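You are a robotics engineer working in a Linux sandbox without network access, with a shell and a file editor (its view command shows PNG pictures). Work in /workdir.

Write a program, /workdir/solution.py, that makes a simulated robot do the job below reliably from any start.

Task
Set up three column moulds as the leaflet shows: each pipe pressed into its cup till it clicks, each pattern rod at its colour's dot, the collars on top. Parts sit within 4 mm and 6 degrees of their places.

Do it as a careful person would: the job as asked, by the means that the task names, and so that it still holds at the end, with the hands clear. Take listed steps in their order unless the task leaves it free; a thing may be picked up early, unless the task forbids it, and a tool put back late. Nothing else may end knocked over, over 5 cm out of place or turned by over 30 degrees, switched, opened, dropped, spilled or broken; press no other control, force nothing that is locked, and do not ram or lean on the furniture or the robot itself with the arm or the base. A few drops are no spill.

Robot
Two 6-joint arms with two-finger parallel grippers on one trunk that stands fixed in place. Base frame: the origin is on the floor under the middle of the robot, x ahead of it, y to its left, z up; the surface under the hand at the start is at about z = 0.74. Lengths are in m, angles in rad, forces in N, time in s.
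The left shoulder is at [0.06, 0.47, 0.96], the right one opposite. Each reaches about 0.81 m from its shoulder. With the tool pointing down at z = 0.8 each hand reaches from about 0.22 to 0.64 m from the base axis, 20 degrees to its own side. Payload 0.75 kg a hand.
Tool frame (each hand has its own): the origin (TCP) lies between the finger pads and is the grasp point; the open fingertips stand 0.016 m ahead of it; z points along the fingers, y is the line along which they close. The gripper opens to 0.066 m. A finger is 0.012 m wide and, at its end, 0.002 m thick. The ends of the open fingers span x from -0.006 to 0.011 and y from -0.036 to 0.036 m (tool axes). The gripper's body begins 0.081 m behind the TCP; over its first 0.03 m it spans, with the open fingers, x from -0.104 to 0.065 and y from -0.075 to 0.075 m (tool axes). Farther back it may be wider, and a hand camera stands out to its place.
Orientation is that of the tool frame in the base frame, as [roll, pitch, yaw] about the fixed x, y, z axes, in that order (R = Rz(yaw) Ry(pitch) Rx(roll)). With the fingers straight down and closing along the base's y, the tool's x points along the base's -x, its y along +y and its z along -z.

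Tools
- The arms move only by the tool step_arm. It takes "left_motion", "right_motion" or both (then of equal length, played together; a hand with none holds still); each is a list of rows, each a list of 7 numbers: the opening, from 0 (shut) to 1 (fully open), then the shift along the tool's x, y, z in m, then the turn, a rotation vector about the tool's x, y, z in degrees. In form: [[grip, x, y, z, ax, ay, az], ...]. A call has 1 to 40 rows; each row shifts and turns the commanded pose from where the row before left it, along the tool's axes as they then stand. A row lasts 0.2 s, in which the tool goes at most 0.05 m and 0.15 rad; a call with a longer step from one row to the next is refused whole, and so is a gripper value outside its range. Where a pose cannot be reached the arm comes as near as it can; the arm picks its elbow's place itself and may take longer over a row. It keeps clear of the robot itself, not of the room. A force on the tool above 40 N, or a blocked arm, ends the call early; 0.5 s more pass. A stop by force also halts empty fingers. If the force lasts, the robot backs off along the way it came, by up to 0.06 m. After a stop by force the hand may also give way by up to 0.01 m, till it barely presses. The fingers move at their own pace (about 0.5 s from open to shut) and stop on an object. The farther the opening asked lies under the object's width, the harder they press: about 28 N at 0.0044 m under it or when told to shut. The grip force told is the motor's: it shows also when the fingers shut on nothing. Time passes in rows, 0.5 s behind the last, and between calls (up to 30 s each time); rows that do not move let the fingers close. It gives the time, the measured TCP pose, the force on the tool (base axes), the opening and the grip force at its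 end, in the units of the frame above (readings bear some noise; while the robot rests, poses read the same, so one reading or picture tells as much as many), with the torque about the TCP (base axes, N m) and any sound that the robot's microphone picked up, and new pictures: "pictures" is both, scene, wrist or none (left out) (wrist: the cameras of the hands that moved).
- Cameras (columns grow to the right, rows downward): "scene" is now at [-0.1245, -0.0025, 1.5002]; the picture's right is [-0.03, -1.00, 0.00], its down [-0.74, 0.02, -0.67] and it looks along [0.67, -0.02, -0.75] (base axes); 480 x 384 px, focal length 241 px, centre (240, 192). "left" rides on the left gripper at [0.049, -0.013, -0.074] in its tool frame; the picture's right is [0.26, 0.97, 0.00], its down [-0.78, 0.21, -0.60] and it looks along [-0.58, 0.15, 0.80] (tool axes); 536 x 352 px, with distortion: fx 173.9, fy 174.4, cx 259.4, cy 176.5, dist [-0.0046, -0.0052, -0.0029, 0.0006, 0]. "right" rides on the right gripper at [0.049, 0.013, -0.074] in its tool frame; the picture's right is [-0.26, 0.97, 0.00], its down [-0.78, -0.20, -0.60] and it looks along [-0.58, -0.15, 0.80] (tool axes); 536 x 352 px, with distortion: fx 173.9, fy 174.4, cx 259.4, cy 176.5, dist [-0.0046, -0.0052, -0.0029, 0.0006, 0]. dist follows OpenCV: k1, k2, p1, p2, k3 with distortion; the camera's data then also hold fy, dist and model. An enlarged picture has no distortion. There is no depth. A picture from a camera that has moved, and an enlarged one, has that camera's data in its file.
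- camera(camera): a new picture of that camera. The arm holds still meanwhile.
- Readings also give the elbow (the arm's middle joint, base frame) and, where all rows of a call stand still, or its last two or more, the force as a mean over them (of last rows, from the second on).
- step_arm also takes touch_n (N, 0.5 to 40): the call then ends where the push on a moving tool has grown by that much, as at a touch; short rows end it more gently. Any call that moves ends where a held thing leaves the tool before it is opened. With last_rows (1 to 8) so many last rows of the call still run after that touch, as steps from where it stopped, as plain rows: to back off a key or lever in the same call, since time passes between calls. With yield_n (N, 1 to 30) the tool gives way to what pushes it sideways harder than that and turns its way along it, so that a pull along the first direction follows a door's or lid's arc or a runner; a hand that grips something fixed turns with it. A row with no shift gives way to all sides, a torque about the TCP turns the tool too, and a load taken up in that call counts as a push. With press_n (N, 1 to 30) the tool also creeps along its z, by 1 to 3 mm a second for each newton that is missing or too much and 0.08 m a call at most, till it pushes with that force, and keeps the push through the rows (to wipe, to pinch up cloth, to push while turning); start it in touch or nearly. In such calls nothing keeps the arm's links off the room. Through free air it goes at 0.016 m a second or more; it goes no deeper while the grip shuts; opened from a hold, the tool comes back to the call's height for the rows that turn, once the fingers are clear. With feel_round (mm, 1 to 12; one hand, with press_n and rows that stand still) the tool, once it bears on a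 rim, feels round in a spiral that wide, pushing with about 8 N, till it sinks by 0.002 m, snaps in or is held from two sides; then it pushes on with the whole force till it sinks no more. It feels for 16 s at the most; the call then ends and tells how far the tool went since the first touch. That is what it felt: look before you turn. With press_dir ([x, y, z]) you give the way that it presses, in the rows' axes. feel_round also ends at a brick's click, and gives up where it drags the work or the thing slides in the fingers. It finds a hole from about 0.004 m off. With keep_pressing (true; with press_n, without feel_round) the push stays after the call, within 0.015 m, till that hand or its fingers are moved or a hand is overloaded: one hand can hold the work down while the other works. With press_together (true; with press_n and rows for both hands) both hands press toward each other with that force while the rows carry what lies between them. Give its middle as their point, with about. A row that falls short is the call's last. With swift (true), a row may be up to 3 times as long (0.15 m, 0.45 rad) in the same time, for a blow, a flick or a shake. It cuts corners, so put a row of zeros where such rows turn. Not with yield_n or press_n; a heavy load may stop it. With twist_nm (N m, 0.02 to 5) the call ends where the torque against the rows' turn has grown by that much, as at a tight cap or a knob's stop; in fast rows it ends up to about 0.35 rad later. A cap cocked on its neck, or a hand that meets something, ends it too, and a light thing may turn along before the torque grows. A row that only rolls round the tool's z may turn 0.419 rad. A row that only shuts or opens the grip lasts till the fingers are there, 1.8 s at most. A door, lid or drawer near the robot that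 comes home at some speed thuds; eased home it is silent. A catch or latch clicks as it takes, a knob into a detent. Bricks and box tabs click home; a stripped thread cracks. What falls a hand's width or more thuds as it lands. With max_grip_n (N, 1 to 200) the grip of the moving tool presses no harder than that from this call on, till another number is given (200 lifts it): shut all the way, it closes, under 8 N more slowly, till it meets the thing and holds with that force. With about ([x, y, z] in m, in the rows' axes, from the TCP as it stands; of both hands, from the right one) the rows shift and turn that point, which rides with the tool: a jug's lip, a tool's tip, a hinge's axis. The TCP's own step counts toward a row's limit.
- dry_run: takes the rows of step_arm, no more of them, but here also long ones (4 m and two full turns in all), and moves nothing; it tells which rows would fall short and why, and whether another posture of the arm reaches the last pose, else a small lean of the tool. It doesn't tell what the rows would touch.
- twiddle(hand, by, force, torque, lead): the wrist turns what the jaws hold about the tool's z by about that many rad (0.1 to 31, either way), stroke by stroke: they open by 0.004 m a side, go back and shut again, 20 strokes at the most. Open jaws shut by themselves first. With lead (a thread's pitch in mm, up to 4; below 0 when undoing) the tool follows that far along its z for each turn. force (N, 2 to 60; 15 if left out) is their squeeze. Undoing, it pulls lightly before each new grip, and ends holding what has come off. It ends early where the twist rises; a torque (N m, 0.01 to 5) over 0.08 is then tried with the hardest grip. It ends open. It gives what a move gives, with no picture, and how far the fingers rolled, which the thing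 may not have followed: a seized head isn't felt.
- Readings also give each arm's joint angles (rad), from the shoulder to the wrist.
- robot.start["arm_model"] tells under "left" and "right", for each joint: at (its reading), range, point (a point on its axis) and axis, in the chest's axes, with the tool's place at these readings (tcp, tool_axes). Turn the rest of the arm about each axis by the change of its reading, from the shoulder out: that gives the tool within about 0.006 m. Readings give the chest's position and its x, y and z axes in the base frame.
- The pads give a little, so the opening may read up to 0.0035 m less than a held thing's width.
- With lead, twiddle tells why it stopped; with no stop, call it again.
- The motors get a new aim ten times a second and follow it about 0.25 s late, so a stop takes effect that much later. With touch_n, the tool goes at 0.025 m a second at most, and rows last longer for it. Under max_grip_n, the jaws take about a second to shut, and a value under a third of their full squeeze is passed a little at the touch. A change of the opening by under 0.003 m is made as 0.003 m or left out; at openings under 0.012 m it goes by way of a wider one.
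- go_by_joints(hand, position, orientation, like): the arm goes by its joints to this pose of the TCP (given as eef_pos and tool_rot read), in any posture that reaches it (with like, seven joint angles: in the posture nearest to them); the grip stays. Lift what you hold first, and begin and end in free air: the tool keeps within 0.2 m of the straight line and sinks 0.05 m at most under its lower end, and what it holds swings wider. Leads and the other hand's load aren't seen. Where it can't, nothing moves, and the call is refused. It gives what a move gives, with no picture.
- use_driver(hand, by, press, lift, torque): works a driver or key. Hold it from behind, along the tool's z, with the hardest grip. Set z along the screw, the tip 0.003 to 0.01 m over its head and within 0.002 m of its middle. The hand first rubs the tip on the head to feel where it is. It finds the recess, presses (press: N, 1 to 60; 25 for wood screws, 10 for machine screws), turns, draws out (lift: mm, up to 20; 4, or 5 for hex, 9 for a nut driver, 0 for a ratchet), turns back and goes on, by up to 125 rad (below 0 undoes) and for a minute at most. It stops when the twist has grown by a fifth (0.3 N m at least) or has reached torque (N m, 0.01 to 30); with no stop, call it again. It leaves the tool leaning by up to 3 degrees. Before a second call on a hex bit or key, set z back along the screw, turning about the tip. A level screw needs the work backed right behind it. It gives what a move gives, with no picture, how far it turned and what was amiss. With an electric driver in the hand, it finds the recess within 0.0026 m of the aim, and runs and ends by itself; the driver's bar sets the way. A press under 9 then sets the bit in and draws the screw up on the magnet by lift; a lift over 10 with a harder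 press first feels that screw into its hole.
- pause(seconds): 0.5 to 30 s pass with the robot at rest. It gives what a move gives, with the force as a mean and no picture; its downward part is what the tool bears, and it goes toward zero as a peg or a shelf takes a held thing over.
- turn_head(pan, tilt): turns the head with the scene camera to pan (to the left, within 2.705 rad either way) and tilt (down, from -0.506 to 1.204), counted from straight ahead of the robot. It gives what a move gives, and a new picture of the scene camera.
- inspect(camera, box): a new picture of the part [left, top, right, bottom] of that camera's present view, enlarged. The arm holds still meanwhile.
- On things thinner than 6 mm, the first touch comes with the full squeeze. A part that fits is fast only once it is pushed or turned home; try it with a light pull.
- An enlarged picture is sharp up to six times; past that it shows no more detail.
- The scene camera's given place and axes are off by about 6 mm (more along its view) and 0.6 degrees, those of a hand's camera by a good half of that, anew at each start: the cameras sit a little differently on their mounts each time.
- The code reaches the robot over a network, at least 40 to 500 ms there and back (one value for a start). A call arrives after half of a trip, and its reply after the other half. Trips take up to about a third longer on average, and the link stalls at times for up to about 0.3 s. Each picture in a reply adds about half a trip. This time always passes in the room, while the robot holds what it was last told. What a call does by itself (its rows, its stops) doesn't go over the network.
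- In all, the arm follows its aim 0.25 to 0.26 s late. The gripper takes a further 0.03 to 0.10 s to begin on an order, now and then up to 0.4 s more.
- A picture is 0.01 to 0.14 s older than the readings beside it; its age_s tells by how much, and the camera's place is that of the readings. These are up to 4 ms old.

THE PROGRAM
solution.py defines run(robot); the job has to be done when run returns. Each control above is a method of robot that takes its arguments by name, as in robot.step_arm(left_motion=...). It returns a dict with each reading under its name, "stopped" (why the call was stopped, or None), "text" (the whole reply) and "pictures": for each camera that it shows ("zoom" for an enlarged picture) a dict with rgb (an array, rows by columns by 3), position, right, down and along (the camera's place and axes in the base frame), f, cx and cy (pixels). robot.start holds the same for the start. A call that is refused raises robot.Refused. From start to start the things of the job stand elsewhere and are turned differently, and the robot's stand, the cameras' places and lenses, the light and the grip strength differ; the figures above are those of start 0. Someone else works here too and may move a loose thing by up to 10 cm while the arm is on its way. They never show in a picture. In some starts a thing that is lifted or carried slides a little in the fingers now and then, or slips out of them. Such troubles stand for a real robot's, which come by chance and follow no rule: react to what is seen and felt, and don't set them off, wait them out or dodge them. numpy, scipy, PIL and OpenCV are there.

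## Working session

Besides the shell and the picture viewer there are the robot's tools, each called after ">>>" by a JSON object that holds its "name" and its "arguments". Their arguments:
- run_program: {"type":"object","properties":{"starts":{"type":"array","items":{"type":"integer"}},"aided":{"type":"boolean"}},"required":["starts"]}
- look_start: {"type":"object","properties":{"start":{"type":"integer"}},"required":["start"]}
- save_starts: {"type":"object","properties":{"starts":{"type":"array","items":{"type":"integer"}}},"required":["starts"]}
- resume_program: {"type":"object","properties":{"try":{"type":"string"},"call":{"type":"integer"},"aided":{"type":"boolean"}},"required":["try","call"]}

Start 0 reads:
time_s: 0.0
left_eef_pos: [0.3154, 0.1607, 1.0368]
left_tool_rot: [3.126, -0.012, 3.138]
left_contact_force: [0.2, -0.2, 0.0]
left_wrist_torque: [-0.01, 0.0, 0.0]
left_opening: 0.0659
left_gripper_force: 0.0
left_joint angles: [0.881, 0.157, 0.0, 1.449, 0.0, 1.555, 0.876]
left_elbow: [0.1269, 0.388, 1.247]
right_eef_pos: [0.3355, -0.1075, 1.0015]
right_tool_rot: [-3.124, -0.014, -3.136]
right_contact_force: [0.2, 0.4, -0.3]
right_wrist_torque: [-0.01, -0.02, 0.01]
right_opening: 0.0659
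right_gripper_force: 0.0
right_joint angles: [0.92, 0.356, 0.0, 1.279, 0.0, 1.529, 0.915]
right_elbow: [0.1567, -0.3421, 1.22]
chest position: [0.0001, 0.0, 0.96]
chest axes: [[1.0, 0.0004, 0.0], [-0.0004, 1.0, 0.0], [0.0, 0.0, 1.0]]
head pan, tilt: [-0.03, 0.841]
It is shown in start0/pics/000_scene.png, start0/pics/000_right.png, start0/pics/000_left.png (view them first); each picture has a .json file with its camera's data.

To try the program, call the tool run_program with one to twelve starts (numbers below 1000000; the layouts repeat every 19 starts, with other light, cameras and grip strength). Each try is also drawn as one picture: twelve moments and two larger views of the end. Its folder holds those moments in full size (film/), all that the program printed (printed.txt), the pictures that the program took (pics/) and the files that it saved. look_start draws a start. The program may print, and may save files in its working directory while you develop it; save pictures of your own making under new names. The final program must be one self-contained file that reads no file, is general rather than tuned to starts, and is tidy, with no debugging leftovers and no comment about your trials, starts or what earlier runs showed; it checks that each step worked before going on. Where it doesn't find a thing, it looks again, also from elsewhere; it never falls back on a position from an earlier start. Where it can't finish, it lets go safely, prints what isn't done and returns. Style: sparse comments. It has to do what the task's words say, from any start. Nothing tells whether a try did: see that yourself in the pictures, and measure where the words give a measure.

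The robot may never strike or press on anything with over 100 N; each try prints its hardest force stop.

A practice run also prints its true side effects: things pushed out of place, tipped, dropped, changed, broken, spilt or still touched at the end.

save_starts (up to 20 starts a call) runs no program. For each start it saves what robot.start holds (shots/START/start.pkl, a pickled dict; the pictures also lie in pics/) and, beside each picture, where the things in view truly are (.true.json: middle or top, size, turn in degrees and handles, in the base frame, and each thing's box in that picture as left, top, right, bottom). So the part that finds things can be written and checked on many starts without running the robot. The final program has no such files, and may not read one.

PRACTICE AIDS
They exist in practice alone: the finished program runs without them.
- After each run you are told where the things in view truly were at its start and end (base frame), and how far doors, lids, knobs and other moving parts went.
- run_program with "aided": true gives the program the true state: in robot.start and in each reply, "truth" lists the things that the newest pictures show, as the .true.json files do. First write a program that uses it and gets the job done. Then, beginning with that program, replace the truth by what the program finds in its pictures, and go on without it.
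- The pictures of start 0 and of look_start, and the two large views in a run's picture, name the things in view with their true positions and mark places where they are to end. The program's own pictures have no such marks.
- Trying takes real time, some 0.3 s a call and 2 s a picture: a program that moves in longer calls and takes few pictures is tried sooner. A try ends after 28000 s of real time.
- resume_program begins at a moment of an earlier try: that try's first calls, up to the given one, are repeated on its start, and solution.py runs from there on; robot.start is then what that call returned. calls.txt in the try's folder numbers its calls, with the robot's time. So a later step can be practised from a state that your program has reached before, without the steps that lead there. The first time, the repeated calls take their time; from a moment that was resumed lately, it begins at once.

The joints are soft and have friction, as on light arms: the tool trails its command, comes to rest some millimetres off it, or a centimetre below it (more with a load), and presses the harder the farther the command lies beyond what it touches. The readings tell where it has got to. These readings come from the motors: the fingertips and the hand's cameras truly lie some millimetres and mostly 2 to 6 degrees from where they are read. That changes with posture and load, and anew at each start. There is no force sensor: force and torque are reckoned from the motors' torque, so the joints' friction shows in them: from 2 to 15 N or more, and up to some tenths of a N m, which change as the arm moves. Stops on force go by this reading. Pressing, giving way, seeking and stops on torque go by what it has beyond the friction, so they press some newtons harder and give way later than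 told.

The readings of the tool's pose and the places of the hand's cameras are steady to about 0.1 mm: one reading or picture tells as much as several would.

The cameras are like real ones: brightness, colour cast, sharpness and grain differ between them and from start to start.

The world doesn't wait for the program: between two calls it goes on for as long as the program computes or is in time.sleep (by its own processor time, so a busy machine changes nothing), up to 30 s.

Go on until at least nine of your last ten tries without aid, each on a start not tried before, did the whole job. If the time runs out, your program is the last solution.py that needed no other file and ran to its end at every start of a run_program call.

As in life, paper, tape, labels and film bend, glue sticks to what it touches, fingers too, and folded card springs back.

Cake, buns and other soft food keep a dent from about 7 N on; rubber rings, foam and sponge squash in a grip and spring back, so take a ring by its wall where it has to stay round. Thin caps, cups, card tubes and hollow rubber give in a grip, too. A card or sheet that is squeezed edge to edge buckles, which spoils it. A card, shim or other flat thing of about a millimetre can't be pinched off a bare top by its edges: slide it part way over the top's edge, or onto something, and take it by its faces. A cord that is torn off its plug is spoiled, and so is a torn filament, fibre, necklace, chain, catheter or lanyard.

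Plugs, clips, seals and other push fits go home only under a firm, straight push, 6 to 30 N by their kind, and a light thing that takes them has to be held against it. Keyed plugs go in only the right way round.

```bash
cd /workdir; ls -laR . | head -50; cat start0/pics/*.json; nproc; free -g; python3 -c "import numpy, scipy, cv2, PIL; print(numpy.__version__, scipy.__version__, cv2.__version__)"
```

```text
.:
total 16
drwxr-xr-x  4 agent agent 4096 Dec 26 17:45 .
drwxr-xr-x 22 root  root  4096 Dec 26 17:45 ..
drwxr-xr-x  2 agent agent 4096 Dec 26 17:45 pics
drwxr-xr-x  3 agent agent 4096 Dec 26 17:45 start0

./pics:
total 8
drwxr-xr-x 2 agent agent 4096 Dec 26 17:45 .
drwxr-xr-x 4 agent agent 4096 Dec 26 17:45 ..

./start0:
total 12
drwxr-xr-x 3 agent agent 4096 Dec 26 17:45 .
drwxr-xr-x 4 agent agent 4096 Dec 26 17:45 ..
drwxr-xr-x 2 agent agent 4096 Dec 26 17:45 pics

./start0/pics:
total 800
drwxr-xr-x 2 agent agent   4096 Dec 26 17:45 .
drwxr-xr-x 3 agent agent   4096 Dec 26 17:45 ..
-rw-r--r-- 1 agent agent    277 Jan  1  1970 000_left.json
-rw-r--r-- 1 agent agent 269998 Jan  1  1970 000_left.png
-rw-r--r-- 1 agent agent    275 Jan  1  1970 000_right.json
-rw-r--r-- 1 agent agent 252480 Jan  1  1970 000_right.png
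-rw-r--r-- 1 agent agent    200 Jan  1  1970 000_scene.json
-rw-r--r-- 1 agent agent 272332 Jan  1  1970 000_scene.png
{"position": [0.2675, 0.1465, 1.1111], "right": [-0.2525, 0.9675, 0.0183], "down": [0.7834, 0.1933, 0.5906], "along": [0.5678, 0.1634, -0.8068], "f": 173.9, "cx": 259.4, "cy": 176.5, "fy": 174.4, "dist": [-0.0046, -0.0052, -0.0029, 0.0006, 0], "model": "radial", "age_s": 0.04}{"position": [0.2879, -0.0936, 1.0767], "right": [0.2501, 0.968, -0.0208], "down": [0.7848, -0.19, 0.59], "along": [0.5672, -0.1639, -0.8071], "f": 173.9, "cx": 259.4, "cy": 176.5, "fy": 174.4, "dist": [-0.0046, -0.0052, -0.0029, 0.0006, 0], "model": "radial", "age_s": 0.03}{"position": [-0.1245, -0.0025, 1.5002], "right": [-0.0298, -0.9996, 0.0], "down": [-0.745, 0.0222, -0.6667], "along": [0.6664, -0.0199, -0.7453], "f": 241.0, "cx": 240.0, "cy": 192.0, "age_s": 0.042}2
               total        used        free      shared  buff/cache   available
Mem:               3           0           3           0           0           3
Swap:              0           0           0
2.3.5 1.16.1 4.12.0
```

View /workdir/start0/pics/000_scene.png

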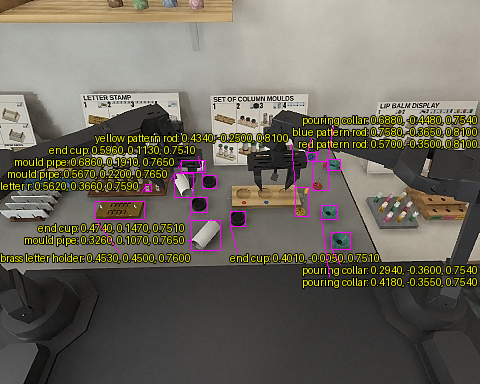

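View /workdir/start0/pics/000_left.png

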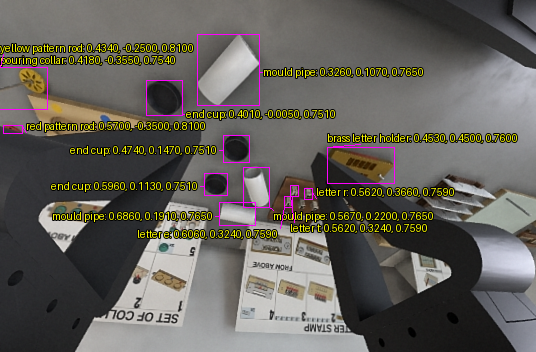

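View /workdir/start0/pics/000_right.png

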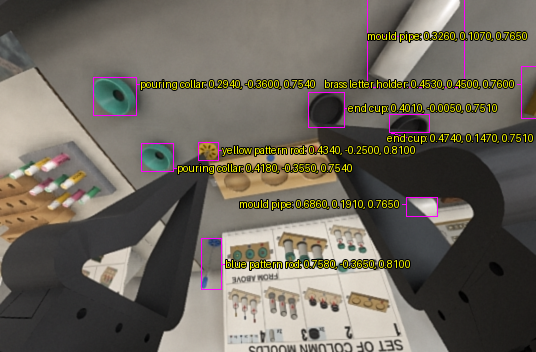

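>>> {"name": "save_starts", "arguments": {"starts": [0,1,2,3,4,5,6,7,8,9,10,11,12,13,14,15,16,17,18]}}

```text
shots/0: start.pkl, pics/000_scene.true.json, pics/000_right.true.json, pics/000_left.true.json
shots/1: start.pkl, pics/000_scene.true.json, pics/000_right.true.json, pics/000_left.true.json
shots/2: start.pkl, pics/000_scene.true.json, pics/000_right.true.json, pics/000_left.true.json
shots/3: start.pkl, pics/000_scene.true.json, pics/000_right.true.json, pics/000_left.true.json
shots/4: start.pkl, pics/000_scene.true.json, pics/000_right.true.json, pics/000_left.true.json
shots/5: start.pkl, pics/000_scene.true.json, pics/000_right.true.json, pics/000_left.true.json
shots/6: start.pkl, pics/000_scene.true.json, pics/000_right.true.json, pics/000_left.true.json
shots/7: start.pkl, pics/000_scene.true.json, pics/000_right.true.json, pics/000_left.true.json
shots/8: start.pkl, pics/000_scene.true.json, pics/000_right.true.json, pics/000_left.true.json
shots/9: start.pkl, pics/000_scene.true.json, pics/000_right.true.json, pics/000_left.true.json
shots/10: start.pkl, pics/000_scene.true.json, pics/000_right.true.json, pics/000_left.true.json
shots/11: start.pkl, pics/000_scene.true.json, pics/000_right.true.json, pics/000_left.true.json
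shots/12: start.pkl, pics/000_scene.true.json, pics/000_right.true.json, pics/000_left.true.json
shots/13: start.pkl, pics/000_scene.true.json, pics/000_right.true.json, pics/000_left.true.json
shots/14: start.pkl, pics/000_scene.true.json, pics/000_right.true.json, pics/000_left.true.json
shots/15: start.pkl, pics/000_scene.true.json, pics/000_right.true.json, pics/000_left.true.json
shots/16: start.pkl, pics/000_scene.true.json, pics/000_right.true.json, pics/000_left.true.json
shots/17: start.pkl, pics/000_scene.true.json, pics/000_right.true.json, pics/000_left.true.json
shots/18: start.pkl, pics/000_scene.true.json, pics/000_right.true.json, pics/000_left.true.json
```

>>> {"name": "look_start", "arguments": {"start": 1}}

```text
time_s: 0.0
left_eef_pos: [0.3431, 0.2389, 1.0399]
left_tool_rot: [3.128, -0.016, 3.14]
left_contact_force: [0.8, -0.5, -0.3]
left_wrist_torque: [0.01, -0.03, 0.01]
left_opening: 0.0661
left_gripper_force: 0.0
left_joint angles: [0.684, 0.037, 0.0, 1.595, 0.0, 1.532, 0.681]
left_elbow: [0.1141, 0.4257, 1.2582]
right_eef_pos: [0.2874, -0.0135, 1.0394]
right_tool_rot: [-3.121, -0.01, -3.135]
right_contact_force: [-0.6, 0.6, -0.8]
right_wrist_torque: [0.0, 0.01, 0.03]
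right_opening: 0.0661
right_gripper_force: 0.0
right_joint angles: [1.108, 0.62, 0.0, 0.719, 0.0, 1.827, 1.1]
right_elbow: [0.1591, -0.271, 1.1701]
chest position: [0.0002, -0.0003, 0.96]
chest axes: [[1.0, 0.0004, 0.0], [-0.0004, 1.0, 0.0], [0.0, 0.0, 1.0]]
head pan, tilt: [-0.002, 0.995]
pictures: runs/002_start1/pics/000_scene.png, runs/002_start1/pics/000_right.png, runs/002_start1/pics/000_left.png
```

```bash
cd /workdir; ls shots/0 shots/0/pics; cat shots/0/pics/000_scene.true.json; echo; python3 -c "
import pickle
d=pickle.load(open('shots/0/start.pkl','rb'))
for k,v in d.items():
    if k=='pictures':
        for c,p in v.items(): print(c,{a:(b if a!='rgb' else b.shape) for a,b in p.items()})
    else: print(k,':',v)
"
```

```text
shots/0:
pics
start.pkl

shots/0/pics:
000_left.json
000_left.png
000_left.true.json
000_right.json
000_right.png
000_right.true.json
000_scene.json
000_scene.png
000_scene.true.json
{"time_s": 0.0, "things": [{"name": "end cup", "centre": [0.401, -0.005, 0.751], "size": [0.058, 0.058, 0.022], "yaw": -88.0, "tilt": 0, "foot_top_z": [0.74, 0.762], "box": [230, 211, 245, 226]}, {"name": "red pattern rod", "centre": [0.57, -0.35, 0.81], "size": [0.042, 0.042, 0.14], "yaw": 99.0, "tilt": 0, "foot_top_z": [0.74, 0.88], "box": [312, 161, 328, 190]}, {"name": "pouring collar", "centre": [0.294, -0.36, 0.754], "size": [0.058, 0.058, 0.028], "yaw": -47.0, "tilt": 0, "foot_top_z": [0.74, 0.768], "box": [331, 232, 350, 249]}, {"name": "end cup", "centre": [0.474, 0.147, 0.751], "size": [0.058, 0.058, 0.022], "yaw": 0.0, "tilt": 0, "foot_top_z": [0.74, 0.762], "box": [191, 197, 207, 212]}, {"name": "blue pattern rod", "centre": [0.758, -0.365, 0.81], "size": [0.042, 0.042, 0.14], "yaw": 6.0, "tilt": 0, "foot_top_z": [0.74, 0.88], "box": [307, 152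, 316, 161]}, {"name": "pouring collar", "centre": [0.418, -0.355, 0.754], "size": [0.058, 0.058, 0.028], "yaw": 41.0, "tilt": 0, "foot_top_z": [0.74, 0.768], "box": [321, 205, 337, 219]}, {"name": "end cup", "centre": [0.596, 0.113, 0.751], "size": [0.058, 0.058, 0.022], "yaw": 149.0, "tilt": 0, "foot_top_z": [0.74, 0.762], "box": [202, 175, 216, 188]}, {"name": "yellow pattern rod", "centre": [0.434, -0.25, 0.81], "size": [0.042, 0.042, 0.14], "yaw": -38.0, "tilt": 0, "foot_top_z": [0.74, 0.88], "box": [295, 187, 309, 216]}, {"name": "pouring collar", "centre": [0.688, -0.448, 0.754], "size": [0.058, 0.058, 0.028], "yaw": 174.0, "tilt": 0, "foot_top_z": [0.74, 0.768], "box": [327, 159, 340, 170]}, {"name": "mould pipe", "centre": [0.326, 0.107, 0.765], "size": [0.05, 0.05, 0.1], "yaw": -124.0, "tilt": 90, "foot_top_z": [0.74, 0.79], "box": [191, 220, 220, 250]}, {"name": "mould pipe", "centre": [0.567, 0.22, 0.765], "size": [0.05, 0.05, 0.1], "yaw": 117.0, "tilt": 90, "foot_top_z": [0.74, 0.79], "box": [174, 173, 193, 197]}, {"name": "mould pipe", "centre": [0.686, 0.191, 0.765], "size": [0.05, 0.05, 0.1], "yaw": 166.0, "tilt": 90, "foot_top_z": [0.74, 0.79], "box": [181, 160, 205, 172]}, {"name": "letter t", "centre": [0.562, 0.324, 0.759], "size": [0.013, 0.02, 0.026], "yaw": -90.0, "tilt": 0, "foot_top_z": [0.746, 0.772]}, {"name": "letter r", "centre": [0.562, 0.366, 0.759], "size": [0.013, 0.02, 0.026], "yaw": -90.0, "tilt": 0, "foot_top_z": [0.746, 0.772], "box": [145, 184, 151, 191]}, {"name": "brass letter holder", "centre": [0.453, 0.45, 0.76], "size": [0.164, 0.072, 0.041], "yaw": -90.0, "tilt": 0, "foot_top_z": [0.74, 0.781], "box": [95, 201, 144, 219]}, {"name": "letter e", "centre": [0.606, 0.324, 0.759], "size": [0.013, 0.02, 0.026], "yaw": -90.0, "tilt":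 0, "foot_top_z": [0.746, 0.772]}]}
stopped : None
text : time_s: 0.0
left_eef_pos: [0.3154, 0.1607, 1.0368]
left_tool_rot: [3.126, -0.012, 3.138]
left_contact_force: [0.2, -0.2, 0.0]
left_wrist_torque: [-0.01, 0.0, 0.0]
left_opening: 0.0659
left_gripper_force: 0.0
left_joint angles: [0.881, 0.157, 0.0, 1.449, 0.0, 1.555, 0.876]
left_elbow: [0.1269, 0.388, 1.247]
right_eef_pos: [0.3355, -0.1075, 1.0015]
right_tool_rot: [-3.124, -0.014, -3.136]
right_contact_force: [0.2, 0.4, -0.3]
right_wrist_torque: [-0.01, -0.02, 0.01]
right_opening: 0.0659
right_gripper_force: 0.0
right_joint angles: [0.92, 0.356, 0.0, 1.279, 0.0, 1.529, 0.915]
right_elbow: [0.1567, -0.3421, 1.22]
chest position: [0.0001, 0.0, 0.96]
chest axes: [[1.0, 0.0004, 0.0], [-0.0004, 1.0, 0.0], [0.0, 0.0, 1.0]]
head pan, tilt: [-0.03, 0.841]
time_s : 0.0
left_eef_pos : [0.3154, 0.1607, 1.0368]
left_tool_rot : [3.126, -0.012, 3.138]
left_contact_force : [0.2, -0.2, 0.0]
left_wrist_torque : [-0.01, 0.0, 0.0]
left_opening : 0.0659
left_gripper_force : 0.0
left_joint angles : [0.881, 0.157, 0.0, 1.449, 0.0, 1.555, 0.876]
left_elbow : [0.1269, 0.388, 1.247]
right_eef_pos : [0.3355, -0.1075, 1.0015]
right_tool_rot : [-3.124, -0.014, -3.136]
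right_contact_force : [0.2, 0.4, -0.3]
right_wrist_torque : [-0.01, -0.02, 0.01]
right_opening : 0.0659
right_gripper_force : 0.0
right_joint angles : [0.92, 0.356, 0.0, 1.279, 0.0, 1.529, 0.915]
right_elbow : [0.1567, -0.3421, 1.22]
chest position : [0.0001, 0.0, 0.96]
chest axes : [[1.0, 0.0004, 0.0], [-0.0004, 1.0, 0.0], [0.0, 0.0, 1.0]]
head pan, tilt : [-0.03, 0.841]
scene {'position': array([-0.1245, -0.0025,  1.5002]), 'right': array([-0.0298, -0.9996,  0.    ]), 'down': array([-0.745 ,  0.0222, -0.6667]), 'along': array([ 0.6664, -0.0199, -0.7453]), 'f': 241.0, 'cx': 240.0, 'cy': 192.0, 'age_s': 0.042, 'rgb': (384, 480, 3)}
right {'position': array([ 0.2879, -0.0936,  1.0767]), 'right': array([ 0.2501,  0.968 , -0.0208]), 'down': array([ 0.7848, -0.19  ,  0.59  ]), 'along': array([ 0.5672, -0.1639, -0.8071]), 'f': 173.9, 'cx': 259.4, 'cy': 176.5, 'fy': 174.4, 'dist': array([-0.0046, -0.0052, -0.0029,  0.0006,  0.    ]), 'model': 'radial', 'age_s': 0.03, 'rgb': (352, 536, 3)}
left {'position': array([0.2675, 0.1465, 1.1111]), 'right': array([-0.2525,  0.9675,  0.0183]), 'down': array([0.7834, 0.1933, 0.5906]), 'along': array([ 0.5678,  0.1634, -0.8068]), 'f': 173.9, 'cx': 259.4, 'cy': 176.5, 'fy': 174.4, 'dist': array([-0.0046, -0.0052, -0.0029,  0.0006,  0.    ]), 'model': 'radial', 'age_s': 0.04, 'rgb': (352, 536, 3)}
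arm_model : {'left': {'at': [0.88139, 0.15743, 0.0, 1.44932, -0.00035, 1.55579, 0.8765], 'range': [[-3.05433, 3.05433], [-1.81514, 1.22173], [0.0, 0.0], [0.03491, 3.10669], [-3.05433, 3.05433], [-1.8326, 2.19911], [-3.05433, 3.05433]], 'point': [[0.06, 0.47, -0.048], [0.06, 0.47, 0.0], [0.06, 0.47, 0.0], [0.1273, 0.3883, 0.287], [0.2545, 0.2341, 0.2798], [0.318, 0.157, 0.2762], [0.3167, 0.1587, 0.1715]], 'axis': [[0.0, 0.0, -1.0], [0.7716, 0.6361, 0.0], [0.0, 0.0, 0.0], [0.7716, 0.6361, 0.0], [-0.6357, 0.7711, 0.0359], [0.7716, 0.6361, 0.0003], [0.013, -0.0163, 0.9998]], 'slides': [False, False, False, False, False, False, False], 'tcp': [0.3155, 0.1602, 0.0765], 'tool_axes': [[-0.9999, 0.004, 0.0123], [0.0042, 0.9999, 0.0163], [-0.0122, 0.0163, -0.9998]]}, 'right': {'at': [0.92049, 0.35587, 0.0, 1.27898, 0.0007, 1.52961, 0.91403], 'range': [[-3.05433, 3.05433], [-1.81514, 1.22173], [0.0, 0.0], [0.03491, 3.10669], [-3.05433, 3.05433], [-1.8326, 2.19911], [-3.05433, 3.05433]], 'point': [[0.06, -0.47, -0.0481], [0.06, -0.47, 0.0], [0.06, -0.47, 0.0], [0.1571, -0.3424, 0.2605], [0.2779, -0.1836, 0.2477], [0.3383, -0.1041, 0.2413], [0.3368, -0.106, 0.1366]], 'axis': [[0.0, 0.0, 1.0], [-0.7959, 0.6055, 0.0], [0.0, 0.0, 0.0], [-0.7959, 0.6055, 0.0], [0.6043, 0.7942, -0.0639], [-0.7958, 0.6055, 0.0007], [-0.0143, -0.0177, -0.9997]], 'slides': [False, False, False, False, False, False, False], 'tcp': [0.3356, -0.1077, 0.0416], 'tool_axes': [[-0.9999, -0.0054, 0.0136], [-0.0056, 0.9998, -0.0176], [-0.0135, -0.0177, -0.9998]]}}
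```

View /workdir/runs/002_start1/pics/000_scene.png

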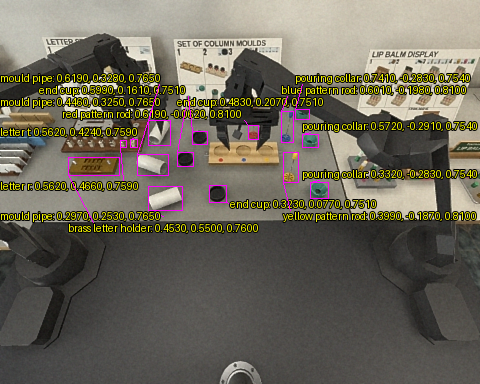

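```bash
cd /workdir; cat > lay.py <<'E'
import json,pickle,glob
for s in range(19):
    T={}
    for c in ['scene','left','right']:
        for t in json.load(open(f'shots/{s}/pics/000_{c}.true.json'))['things']:
            T[(t['name'],tuple(t['centre']))]=t
    d=pickle.load(open(f'shots/{s}/start.pkl','rb'))
    print('== start',s,d['left_eef_pos'],d['right_eef_pos'],d['head pan, tilt'],d['pictures']['scene']['position'],d['pictures']['scene']['f'], d['chest position'])
    for k in sorted(T):
        t=T[k]
        if 'letter' in k[0]: continue
        print('   ',k[0],t['centre'],t['size'],t['yaw'],t['tilt'],{a:b for a,b in t.items() if a not in('name','centre','size','yaw','tilt','box','foot_top_z')} or '')
E
python3 lay.py
```

```text
== start 0 [0.3154, 0.1607, 1.0368] [0.3355, -0.1075, 1.0015] [-0.03, 0.841] [-0.1245 -0.0025  1.5002] 241.0 [0.0001, 0.0, 0.96]
    blue pattern rod [0.758, -0.365, 0.81] [0.042, 0.042, 0.14] 6.0 0 
    end cup [0.401, -0.005, 0.751] [0.058, 0.058, 0.022] -88.0 0 
    end cup [0.474, 0.147, 0.751] [0.058, 0.058, 0.022] 0.0 0 
    end cup [0.596, 0.113, 0.751] [0.058, 0.058, 0.022] 149.0 0 
    mould pipe [0.326, 0.107, 0.765] [0.05, 0.05, 0.1] -124.0 90 
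    mould pipe [0.567, 0.22, 0.765] [0.05, 0.05, 0.1] 117.0 90 
    mould pipe [0.686, 0.191, 0.765] [0.05, 0.05, 0.1] 166.0 90 
    pouring collar [0.294, -0.36, 0.754] [0.058, 0.058, 0.028] -47.0 0 
    pouring collar [0.418, -0.355, 0.754] [0.058, 0.058, 0.028] 41.0 0 
    pouring collar [0.688, -0.448, 0.754] [0.058, 0.058, 0.028] 174.0 0 
    red pattern rod [0.57, -0.35, 0.81] [0.042, 0.042, 0.14] 99.0 0 
    yellow pattern rod [0.434, -0.25, 0.81] [0.042, 0.042, 0.14] -38.0 0 
== start 1 [0.3431, 0.2389, 1.0399] [0.2874, -0.0135, 1.0394] [-0.002, 0.995] [-1.3390e-01 -2.0000e-04  1.4881e+00] 245.0 [0.0002, -0.0003, 0.96]
    blue pattern rod [0.601, -0.198, 0.81] [0.042, 0.042, 0.14] -39.0 0 
    end cup [0.323, 0.077, 0.751] [0.058, 0.058, 0.022] -49.0 0 
    end cup [0.483, 0.207, 0.751] [0.058, 0.058, 0.022] -110.0 0 
    end cup [0.599, 0.161, 0.751] [0.058, 0.058, 0.022] 177.0 0 
    mould pipe [0.297, 0.253, 0.765] [0.05, 0.05, 0.1] -156.0 90 
    mould pipe [0.446, 0.325, 0.765] [0.05, 0.05, 0.1] -23.0 90 
    mould pipe [0.619, 0.328, 0.765] [0.05, 0.05, 0.1] 80.0 90 
    pouring collar [0.332, -0.283, 0.754] [0.058, 0.058, 0.028] -129.0 0 
    pouring collar [0.572, -0.291, 0.754] [0.058, 0.058, 0.028] -72.0 0 
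    pouring collar [0.741, -0.283, 0.754] [0.058, 0.058, 0.028] -8.0 0 
    red pattern rod [0.619, -0.062, 0.81] [0.042, 0.042, 0.14] -68.0 0 
    yellow pattern rod [0.399, -0.187, 0.81] [0.042, 0.042, 0.14] -58.0 0 
== start 2 [0.3206, 0.1504, 1.049] [0.3885, -0.1497, 0.9741] [-0.155, 0.993] [-0.1346 -0.0113  1.4884] 218.1 [-0.0001, 0.0, 0.96]
    blue pattern rod [0.564, -0.276, 0.81] [0.042, 0.042, 0.14] -98.0 0 
    column leaflet [0.775, -0.088, 0.873] [0.42, 0.193, 0.265] -90.0 0 
    end cup [0.394, 0.005, 0.751] [0.058, 0.058, 0.022] 88.0 0 
    end cup [0.452, 0.086, 0.751] [0.058, 0.058, 0.022] -97.0 0 
    end cup [0.608, 0.051, 0.751] [0.058, 0.058, 0.022] -117.0 0 
    mould pipe [0.322, 0.17, 0.765] [0.05, 0.05, 0.1] -10.0 90 
    mould pipe [0.43, 0.21, 0.765] [0.05, 0.05, 0.1] -109.0 90 
    mould pipe [0.637, 0.203, 0.765] [0.05, 0.05, 0.1] 132.0 90 
    pouring collar [0.415, -0.41, 0.754] [0.058, 0.058, 0.028] -118.0 0 
    pouring collar [0.55, -0.414, 0.754] [0.058, 0.058, 0.028] 125.0 0 
    pouring collar [0.727, -0.374, 0.754] [0.058, 0.058, 0.028] 139.0 0 
    red pattern rod [0.395, -0.215, 0.81] [0.042, 0.042, 0.14] 166.0 0 
    yellow pattern rod [0.299, -0.225, 0.81] [0.042, 0.042, 0.14] -180.0 0 
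== start 3 [0.284, 0.0556, 1.0683] [0.3057, -0.1779, 1.0746] [-0.257, 0.901] [-0.1304 -0.0201  1.4954] 214.5 [0.0001, 0.0002, 0.9599]
    blue pattern rod [0.652, -0.333, 0.81] [0.042, 0.042, 0.14] -128.0 0 
    end cup [0.374, -0.123, 0.751] [0.058, 0.058, 0.022] -85.0 0 
    end cup [0.41, -0.033, 0.751] [0.058, 0.058, 0.022] 76.0 0 
    end cup [0.637, -0.128, 0.751] [0.058, 0.058, 0.022] -141.0 0 
    mould pipe [0.336, 0.135, 0.765] [0.05, 0.05, 0.1] 31.0 90 
    mould pipe [0.555, 0.046, 0.79] [0.05, 0.05, 0.1] -100.0 0 
    mould pipe [0.634, 0.073, 0.79] [0.05, 0.05, 0.1] -91.0 0 
    pouring collar [0.305, -0.434, 0.754] [0.058, 0.058, 0.028] 133.0 0 
    pouring collar [0.476, -0.446, 0.754] [0.058, 0.058, 0.028] 175.0 0 
    pouring collar [0.637, -0.445, 0.754] [0.058, 0.058, 0.028] -141.0 0 
    red pattern rod [0.521, -0.357, 0.81] [0.042, 0.042, 0.14] 32.0 0 
    yellow pattern rod [0.388, -0.313, 0.81] [0.042, 0.042, 0.14] -123.0 0 
== start 4 [0.4233, 0.31, 1.008] [0.2862, -0.0321, 1.055] [0.154, 0.782] [-0.1224  0.013   1.5052] 217.7 [-0.0, 0.0, 0.9601]
    blue pattern rod [0.634, -0.076, 0.81] [0.042, 0.042, 0.14] 128.0 0 
    end cup [0.299, 0.076, 0.751] [0.058, 0.058, 0.022] -65.0 0 
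    end cup [0.539, 0.173, 0.751] [0.058, 0.058, 0.022] 124.0 0 
    end cup [0.685, 0.201, 0.751] [0.058, 0.058, 0.022] -58.0 0 
    mould pipe [0.428, 0.256, 0.765] [0.05, 0.05, 0.1] -46.0 90 
    mould pipe [0.552, 0.258, 0.79] [0.05, 0.05, 0.1] -91.0 0 
    mould pipe [0.58, 0.348, 0.765] [0.05, 0.05, 0.1] -112.0 90 
    pouring collar [0.361, -0.291, 0.754] [0.058, 0.058, 0.028] -72.0 0 
    pouring collar [0.487, -0.257, 0.754] [0.058, 0.058, 0.028] -104.0 0 
    pouring collar [0.602, -0.272, 0.754] [0.058, 0.058, 0.028] 25.0 0 
    red pattern rod [0.56, -0.197, 0.81] [0.042, 0.042, 0.14] 0.0 0 
    yellow pattern rod [0.433, -0.123, 0.81] [0.042, 0.042, 0.14] -75.0 0 
== start 5 [0.3325, 0.1204, 1.0259] [0.3741, -0.1843, 1.0166] [-0.325, 0.935] [-0.134  -0.0246  1.4927] 180.4 [0.0001, 0.0001, 0.9601]
    blue pattern rod [0.617, -0.332, 0.81] [0.042, 0.042, 0.14] 2.0 0 
    end cup [0.292, -0.107, 0.751] [0.058, 0.058, 0.022] 146.0 0 
    end cup [0.453, 0.054, 0.751] [0.058, 0.058, 0.022] -167.0 0 
    end cup [0.56, -0.018, 0.751] [0.058, 0.058, 0.022] -109.0 0 
    mould pipe [0.368, 0.116, 0.765] [0.05, 0.05, 0.1] -176.0 90 
    mould pipe [0.452, 0.167, 0.765] [0.05, 0.05, 0.1] -170.0 90 
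    mould pipe [0.65, 0.11, 0.765] [0.05, 0.05, 0.1] 166.0 90 
    pouring collar [0.294, -0.436, 0.754] [0.058, 0.058, 0.028] -56.0 0 
    pouring collar [0.538, -0.497, 0.754] [0.058, 0.058, 0.028] 3.0 0 
    pouring collar [0.686, -0.457, 0.754] [0.058, 0.058, 0.028] -103.0 0 
    red pattern rod [0.546, -0.41, 0.81] [0.042, 0.042, 0.14] 18.0 0 
    yellow pattern rod [0.382, -0.378, 0.81] [0.042, 0.042, 0.14] 11.0 0 
== start 6 [0.3489, 0.0495, 0.9941] [0.3234, -0.3133, 1.0358] [-0.258, 0.815] [-0.1259 -0.0215  1.5023] 225.4 [0.0001, -0.0001, 0.9599]
    blue pattern rod [0.634, -0.442, 0.81] [0.042, 0.042, 0.14] 122.0 0 
    end cup [0.35, -0.234, 0.751] [0.058, 0.058, 0.022] 116.0 0 
    end cup [0.417, -0.096, 0.751] [0.058, 0.058, 0.022] -105.0 0 
    end cup [0.624, -0.165, 0.751] [0.058, 0.058, 0.022] 155.0 0 
    mould pipe [0.429, 0.033, 0.765] [0.05, 0.05, 0.1] 118.0 90 
    mould pipe [0.535, 0.012, 0.765] [0.05, 0.05, 0.1] 16.0 90 
    mould pipe [0.627, 0.007, 0.765] [0.05, 0.05, 0.1] -126.0 90 
    pouring collar [0.422, -0.647, 0.754] [0.058, 0.058, 0.028] -79.0 0 
    pouring collar [0.517, -0.621, 0.754] [0.058, 0.058, 0.028] -75.0 0 
    pouring collar [0.62, -0.562, 0.754] [0.058, 0.058, 0.028] -118.0 0 
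    red pattern rod [0.468, -0.529, 0.81] [0.042, 0.042, 0.14] -87.0 0 
    yellow pattern rod [0.279, -0.54, 0.81] [0.042, 0.042, 0.14] 155.0 0 
== start 7 [0.3878, 0.1527, 0.9725] [0.3711, -0.1909, 1.0187] [-0.087, 0.817] [-0.1234 -0.0074  1.5023] 247.6 [0.0001, -0.0001, 0.9598]
    blue pattern rod [0.598, -0.403, 0.81] [0.042, 0.042, 0.14] 125.0 0 
    end cup [0.281, 0.0, 0.751] [0.058, 0.058, 0.022] -75.0 0 
    end cup [0.382, -0.106, 0.751] [0.058, 0.058, 0.022] 65.0 0 
    end cup [0.606, 0.045, 0.751] [0.058, 0.058, 0.022] -168.0 0 
    mould pipe [0.433, 0.151, 0.79] [0.05, 0.05, 0.1] -77.0 0 
    mould pipe [0.539, 0.159, 0.765] [0.05, 0.05, 0.1] 57.0 90 
    mould pipe [0.665, 0.171, 0.765] [0.05, 0.05, 0.1] 31.0 90 
    pouring collar [0.46, -0.353, 0.754] [0.058, 0.058, 0.028] -93.0 0 
    pouring collar [0.505, -0.457, 0.754] [0.058, 0.058, 0.028] -75.0 0 
    pouring collar [0.676, -0.433, 0.754] [0.058, 0.058, 0.028] -91.0 0 
    red pattern rod [0.63, -0.253, 0.81] [0.042, 0.042, 0.14] -77.0 0 
    yellow pattern rod [0.349, -0.277, 0.81] [0.042, 0.042, 0.14] -152.0 0 
== start 8 [0.3746, 0.1842, 0.9815] [0.2801, -0.0681, 1.0794] [-0.286, 1.042] [-0.1399 -0.0198  1.4849] 186.5 [-0.0, 0.0, 0.9599]
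    blue pattern rod [0.67, -0.182, 0.81] [0.042, 0.042, 0.14] -44.0 0 
    end cup [0.407, -0.05, 0.751] [0.058, 0.058, 0.022] 100.0 0 
    end cup [0.458, 0.163, 0.751] [0.058, 0.058, 0.022] -176.0 0 
    end cup [0.634, 0.068, 0.751] [0.058, 0.058, 0.022] 115.0 0 
    mould pipe [0.347, 0.199, 0.765] [0.05, 0.05, 0.1] -40.0 90 
    mould pipe [0.483, 0.273, 0.765] [0.05, 0.05, 0.1] -100.0 90 
    mould pipe [0.7, 0.234, 0.765] [0.05, 0.05, 0.1] 105.0 90 
    pouring collar [0.462, -0.382, 0.754] [0.058, 0.058, 0.028] 65.0 0 
    pouring collar [0.597, -0.43, 0.754] [0.058, 0.058, 0.028] -4.0 0 
    pouring collar [0.753, -0.385, 0.754] [0.058, 0.058, 0.028] 45.0 0 
    red pattern rod [0.6, -0.33, 0.81] [0.042, 0.042, 0.14] -158.0 0 
    yellow pattern rod [0.409, -0.193, 0.81] [0.042, 0.042, 0.14] -11.0 0 
== start 9 [0.3924, 0.3897, 1.0484] [0.2872, -0.0018, 1.0336] [0.112, 0.867] [-0.1264  0.009   1.498 ] 248.4 [0.0, 0.0001, 0.9601]
    blue pattern rod [0.639, -0.228, 0.81] [0.042, 0.042, 0.14] 36.0 0 
    end cup [0.355, 0.105, 0.751] [0.058, 0.058, 0.022] -138.0 0 
    end cup [0.446, 0.204, 0.751] [0.058, 0.058, 0.022] 55.0 0 
    end cup [0.557, 0.191, 0.751] [0.058, 0.058, 0.022] 143.0 0 
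    mould pipe [0.307, 0.297, 0.765] [0.05, 0.05, 0.1] -12.0 90 
    mould pipe [0.502, 0.319, 0.765] [0.05, 0.05, 0.1] -25.0 90 
    mould pipe [0.631, 0.308, 0.765] [0.05, 0.05, 0.1] 57.0 90 
    pouring collar [0.384, -0.195, 0.754] [0.058, 0.058, 0.028] -57.0 0 
    pouring collar [0.524, -0.326, 0.754] [0.058, 0.058, 0.028] -152.0 0 
    pouring collar [0.677, -0.319, 0.754] [0.058, 0.058, 0.028] 109.0 0 
    red pattern rod [0.391, -0.109, 0.81] [0.042, 0.042, 0.14] -5.0 0 
    yellow pattern rod [0.432, -0.314, 0.81] [0.042, 0.042, 0.14] -65.0 0 
== start 10 [0.3511, 0.0395, 1.0128] [0.3607, -0.3419, 1.048] [-0.508, 0.84] [-0.1348 -0.0402  1.5003] 244.7 [-0.0001, 0.0, 0.9601]
    blue pattern rod [0.583, -0.418, 0.81] [0.042, 0.042, 0.14] 53.0 0 
    end cup [0.376, -0.253, 0.751] [0.058, 0.058, 0.022] 132.0 0 
    end cup [0.479, -0.105, 0.751] [0.058, 0.058, 0.022] -97.0 0 
    end cup [0.616, -0.16, 0.751] [0.058, 0.058, 0.022] 161.0 0 
    mould pipe [0.37, 0.041, 0.765] [0.05, 0.05, 0.1] 169.0 90 
    mould pipe [0.495, 0.002, 0.765] [0.05, 0.05, 0.1] 143.0 90 
    mould pipe [0.613, -0.005, 0.765] [0.05, 0.05, 0.1] 29.0 90 
    pouring collar [0.322, -0.601, 0.754] [0.058, 0.058, 0.028] -77.0 0 
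    pouring collar [0.617, -0.509, 0.754] [0.058, 0.058, 0.028] 165.0 0 
    pouring collar [0.621, -0.6, 0.754] [0.058, 0.058, 0.028] -28.0 0 
    red pattern rod [0.52, -0.552, 0.81] [0.042, 0.042, 0.14] -114.0 0 
    yellow pattern rod [0.434, -0.508, 0.81] [0.042, 0.042, 0.14] -168.0 0 
== start 11 [0.3216, 0.1492, 1.0531] [0.3208, -0.1474, 1.0018] [-0.087, 0.789] [-0.122  -0.0074  1.5046] 224.3 [-0.0, -0.0, 0.9598]
    blue pattern rod [0.625, -0.286, 0.81] [0.042, 0.042, 0.14] 140.0 0 
    end cup [0.424, 0.016, 0.751] [0.058, 0.058, 0.022] 25.0 0 
    end cup [0.585, 0.036, 0.751] [0.058, 0.058, 0.022] -84.0 0 
    end cup [0.599, -0.059, 0.751] [0.058, 0.058, 0.022] 177.0 0 
    mould pipe [0.352, 0.142, 0.765] [0.05, 0.05, 0.1] -65.0 90 
    mould pipe [0.51, 0.155, 0.79] [0.05, 0.05, 0.1] -101.0 0 
    mould pipe [0.589, 0.149, 0.765] [0.05, 0.05, 0.1] -40.0 90 
    pouring collar [0.34, -0.459, 0.754] [0.058, 0.058, 0.028] 96.0 0 
    pouring collar [0.422, -0.459, 0.754] [0.058, 0.058, 0.028] -81.0 0 
    pouring collar [0.764, -0.453, 0.754] [0.058, 0.058, 0.028] 94.0 0 
    red pattern rod [0.582, -0.457, 0.81] [0.042, 0.042, 0.14] -42.0 0 
    yellow pattern rod [0.462, -0.37, 0.81] [0.042, 0.042, 0.14] 135.0 0 
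== start 12 [0.339, 0.1001, 0.9896] [0.4095, -0.2761, 1.0417] [-0.375, 0.944] [-0.1358 -0.028   1.492 ] 184.6 [0.0001, 0.0002, 0.96]
    blue pattern rod [0.696, -0.397, 0.81] [0.042, 0.042, 0.14] 115.0 0 
    end cup [0.314, -0.097, 0.751] [0.058, 0.058, 0.022] -42.0 0 
    end cup [0.419, -0.083, 0.751] [0.058, 0.058, 0.022] 145.0 0 
    end cup [0.57, 0.01, 0.751] [0.058, 0.058, 0.022] 97.0 0 
    mould pipe [0.428, 0.166, 0.765] [0.05, 0.05, 0.1] -21.0 90 
    mould pipe [0.54, 0.107, 0.765] [0.05, 0.05, 0.1] 119.0 90 
    mould pipe [0.666, 0.115, 0.765] [0.05, 0.05, 0.1] 172.0 90 
    pouring collar [0.381, -0.421, 0.754] [0.058, 0.058, 0.028] 51.0 0 
    pouring collar [0.488, -0.462, 0.754] [0.058, 0.058, 0.028] -63.0 0 
    pouring collar [0.592, -0.499, 0.754] [0.058, 0.058, 0.028] -57.0 0 
    red pattern rod [0.635, -0.324, 0.81] [0.042, 0.042, 0.14] -106.0 0 
    yellow pattern rod [0.47, -0.33, 0.81] [0.042, 0.042, 0.14] -46.0 0 
== start 13 [0.2719, 0.1, 1.0558] [0.3957, -0.2235, 0.9742] [-0.155, 0.864] [-0.1267 -0.0126  1.4984] 222.5 [0.0, -0.0001, 0.9601]
    blue pattern rod [0.618, -0.378, 0.81] [0.042, 0.042, 0.14] 122.0 0 
    column leaflet [0.78, -0.279, 0.873] [0.42, 0.193, 0.265] -90.0 0 
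    end cup [0.299, -0.018, 0.751] [0.058, 0.058, 0.022] -151.0 0 
    end cup [0.498, -0.01, 0.751] [0.058, 0.058, 0.022] -75.0 0 
    end cup [0.621, -0.077, 0.751] [0.058, 0.058, 0.022] -37.0 0 
    mould pipe [0.408, 0.135, 0.765] [0.05, 0.05, 0.1] -158.0 90 
    mould pipe [0.5, 0.103, 0.765] [0.05, 0.05, 0.1] -172.0 90 
    mould pipe [0.631, 0.089, 0.765] [0.05, 0.05, 0.1] 29.0 90 
    pouring collar [0.284, -0.47, 0.754] [0.058, 0.058, 0.028] 63.0 0 
    pouring collar [0.399, -0.519, 0.754] [0.058, 0.058, 0.028] -139.0 0 
    pouring collar [0.54, -0.556, 0.754] [0.058, 0.058, 0.028] -137.0 0 
    red pattern rod [0.63, -0.463, 0.81] [0.042, 0.042, 0.14] 155.0 0 
    yellow pattern rod [0.371, -0.35, 0.81] [0.042, 0.042, 0.14] -59.0 0 
== start 14 [0.2767, 0.0847, 1.0548] [0.3632, -0.2067, 1.022] [-0.326, 0.941] [-0.1344 -0.0247  1.4923] 183.9 [-0.0001, 0.0001, 0.9598]
    blue pattern rod [0.626, -0.384, 0.81] [0.042, 0.042, 0.14] -158.0 0 
    end cup [0.349, -0.023, 0.751] [0.058, 0.058, 0.022] -127.0 0 
    end cup [0.477, -0.015, 0.751] [0.058, 0.058, 0.022] -68.0 0 
    end cup [0.661, -0.192, 0.751] [0.058, 0.058, 0.022] 160.0 0 
    mould pipe [0.363, 0.111, 0.765] [0.05, 0.05, 0.1] 122.0 90 
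    mould pipe [0.47, 0.142, 0.765] [0.05, 0.05, 0.1] -148.0 90 
    mould pipe [0.644, 0.074, 0.765] [0.05, 0.05, 0.1] 129.0 90 
    pouring collar [0.465, -0.481, 0.754] [0.058, 0.058, 0.028] -83.0 0 
    pouring collar [0.579, -0.511, 0.754] [0.058, 0.058, 0.028] 179.0 0 
    pouring collar [0.766, -0.533, 0.754] [0.058, 0.058, 0.028] -86.0 0 
    red pattern rod [0.404, -0.338, 0.81] [0.042, 0.042, 0.14] -110.0 0 
    yellow pattern rod [0.321, -0.405, 0.81] [0.042, 0.042, 0.14] 138.0 0 
== start 15 [0.3969, 0.3182, 1.043] [0.2862, -0.0311, 1.0621] [0.024, 0.983] [-0.1331  0.0018  1.4891] 238.7 [-0.0001, 0.0, 0.96]
    blue pattern rod [0.715, -0.178, 0.81] [0.042, 0.042, 0.14] -176.0 0 
    end cup [0.364, 0.04, 0.751] [0.058, 0.058, 0.022] -22.0 0 
    end cup [0.469, 0.193, 0.751] [0.058, 0.058, 0.022] -100.0 0 
    end cup [0.614, 0.113, 0.751] [0.058, 0.058, 0.022] 89.0 0 
    mould pipe [0.375, 0.259, 0.765] [0.05, 0.05, 0.1] -94.0 90 
    mould pipe [0.407, 0.368, 0.765] [0.05, 0.05, 0.1] 80.0 90 
    mould pipe [0.637, 0.306, 0.765] [0.05, 0.05, 0.1] -161.0 90 
    pouring collar [0.422, -0.238, 0.754] [0.058, 0.058, 0.028] 158.0 0 
    pouring collar [0.543, -0.297, 0.754] [0.058, 0.058, 0.028] -142.0 0 
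    pouring collar [0.745, -0.265, 0.754] [0.058, 0.058, 0.028] 50.0 0 
    red pattern rod [0.517, -0.207, 0.81] [0.042, 0.042, 0.14] 86.0 0 
    yellow pattern rod [0.429, -0.138, 0.81] [0.042, 0.042, 0.14] -51.0 0 
== start 16 [0.3917, 0.2459, 1.0388] [0.2764, -0.0828, 1.0761] [0.152, 0.937] [-0.1309  0.0116  1.4926] 212.6 [-0.0001, 0.0, 0.9601]
    blue pattern rod [0.657, -0.148, 0.81] [0.042, 0.042, 0.14] -35.0 0 
    end cup [0.308, 0.034, 0.751] [0.058, 0.058, 0.022] -34.0 0 
    end cup [0.626, 0.059, 0.751] [0.058, 0.058, 0.022] -44.0 0 
    end cup [0.652, 0.161, 0.751] [0.058, 0.058, 0.022] 40.0 0 
    mould pipe [0.435, 0.258, 0.765] [0.05, 0.05, 0.1] -46.0 90 
    mould pipe [0.54, 0.29, 0.79] [0.05, 0.05, 0.1] -100.0 0 
    mould pipe [0.647, 0.268, 0.765] [0.05, 0.05, 0.1] 97.0 90 
    pouring collar [0.319, -0.274, 0.754] [0.058, 0.058, 0.028] -110.0 0 
    pouring collar [0.432, -0.275, 0.754] [0.058, 0.058, 0.028] 14.0 0 
    pouring collar [0.626, -0.291, 0.754] [0.058, 0.058, 0.028] 55.0 0 
    red pattern rod [0.4, -0.086, 0.81] [0.042, 0.042, 0.14] 96.0 0 
    steel thumb nut [0.664, 0.434, 0.754] [0.026, 0.026, 0.016] 90.0 0 
    yellow pattern rod [0.506, -0.223, 0.81] [0.042, 0.042, 0.14] -7.0 0 
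== start 17 [0.3313, 0.255, 1.0508] [0.3434, -0.0772, 1.0251] [0.112, 0.881] [-0.1273  0.0088  1.4969] 216.9 [-0.0001, 0.0, 0.9601]
    blue pattern rod [0.646, -0.024, 0.81] [0.042, 0.042, 0.14] 98.0 0 
    end cup [0.339, 0.036, 0.751] [0.058, 0.058, 0.022] 167.0 0 
    end cup [0.522, 0.2, 0.751] [0.058, 0.058, 0.022] -89.0 0 
    end cup [0.636, 0.092, 0.751] [0.058, 0.058, 0.022] 48.0 0 
    mould pipe [0.332, 0.172, 0.765] [0.05, 0.05, 0.1] 29.0 90 
    mould pipe [0.467, 0.309, 0.765] [0.05, 0.05, 0.1] 52.0 90 
    mould pipe [0.618, 0.261, 0.765] [0.05, 0.05, 0.1] 161.0 90 
    pouring collar [0.365, -0.273, 0.754] [0.058, 0.058, 0.028] -138.0 0 
    pouring collar [0.477, -0.264, 0.754] [0.058, 0.058, 0.028] -107.0 0 
    pouring collar [0.752, -0.282, 0.754] [0.058, 0.058, 0.028] -118.0 0 
    red pattern rod [0.584, -0.263, 0.81] [0.042, 0.042, 0.14] 21.0 0 
    yellow pattern rod [0.354, -0.125, 0.81] [0.042, 0.042, 0.14] -145.0 0 
== start 18 [0.2988, 0.1907, 1.0801] [0.3358, -0.1057, 1.0165] [0.031, 0.916] [-0.1288  0.0025  1.4942] 233.2 [0.0003, -0.0001, 0.9602]
    blue pattern rod [0.573, -0.21, 0.81] [0.042, 0.042, 0.14] -64.0 0 
    end cup [0.291, 0.01, 0.751] [0.058, 0.058, 0.022] 31.0 0 
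    end cup [0.403, 0.082, 0.751] [0.058, 0.058, 0.022] -87.0 0 
    end cup [0.639, 0.072, 0.751] [0.058, 0.058, 0.022] -162.0 0 
    honey lip balm [0.418, -0.454, 0.776] [0.015, 0.015, 0.062] -40.0 0 
    mint lip balm [0.464, -0.454, 0.776] [0.015, 0.015, 0.062] 10.0 0 
    mould pipe [0.359, 0.223, 0.765] [0.05, 0.05, 0.1] -73.0 90 
    mould pipe [0.535, 0.308, 0.79] [0.05, 0.05, 0.1] -73.0 0 
    mould pipe [0.705, 0.267, 0.765] [0.05, 0.05, 0.1] 63.0 90 
    pouring collar [0.318, -0.247, 0.754] [0.058, 0.058, 0.028] -89.0 0 
    pouring collar [0.551, -0.328, 0.754] [0.058, 0.058, 0.028] -95.0 0 
    pouring collar [0.66, -0.244, 0.754] [0.058, 0.058, 0.028] -98.0 0 
    red pattern rod [0.486, -0.227, 0.81] [0.042, 0.042, 0.14] 16.0 0 
    rose lip balm [0.372, -0.454, 0.776] [0.015, 0.015, 0.062] -90.0 0 
    yellow pattern rod [0.386, -0.159, 0.81] [0.042, 0.042, 0.14] -164.0 0 
```

```bash
cd /workdir; python3 -c "
from PIL import Image
W=Image.new('RGB',(480*4,270*5))
for s in range(19):
    im=Image.open(f'shots/{s}/pics/000_scene.png').crop((0,20,480,290))
    W.paste(im,((s%4)*480,(s//4)*270))
W.save('m.png')"
```

```text
(no output)
```

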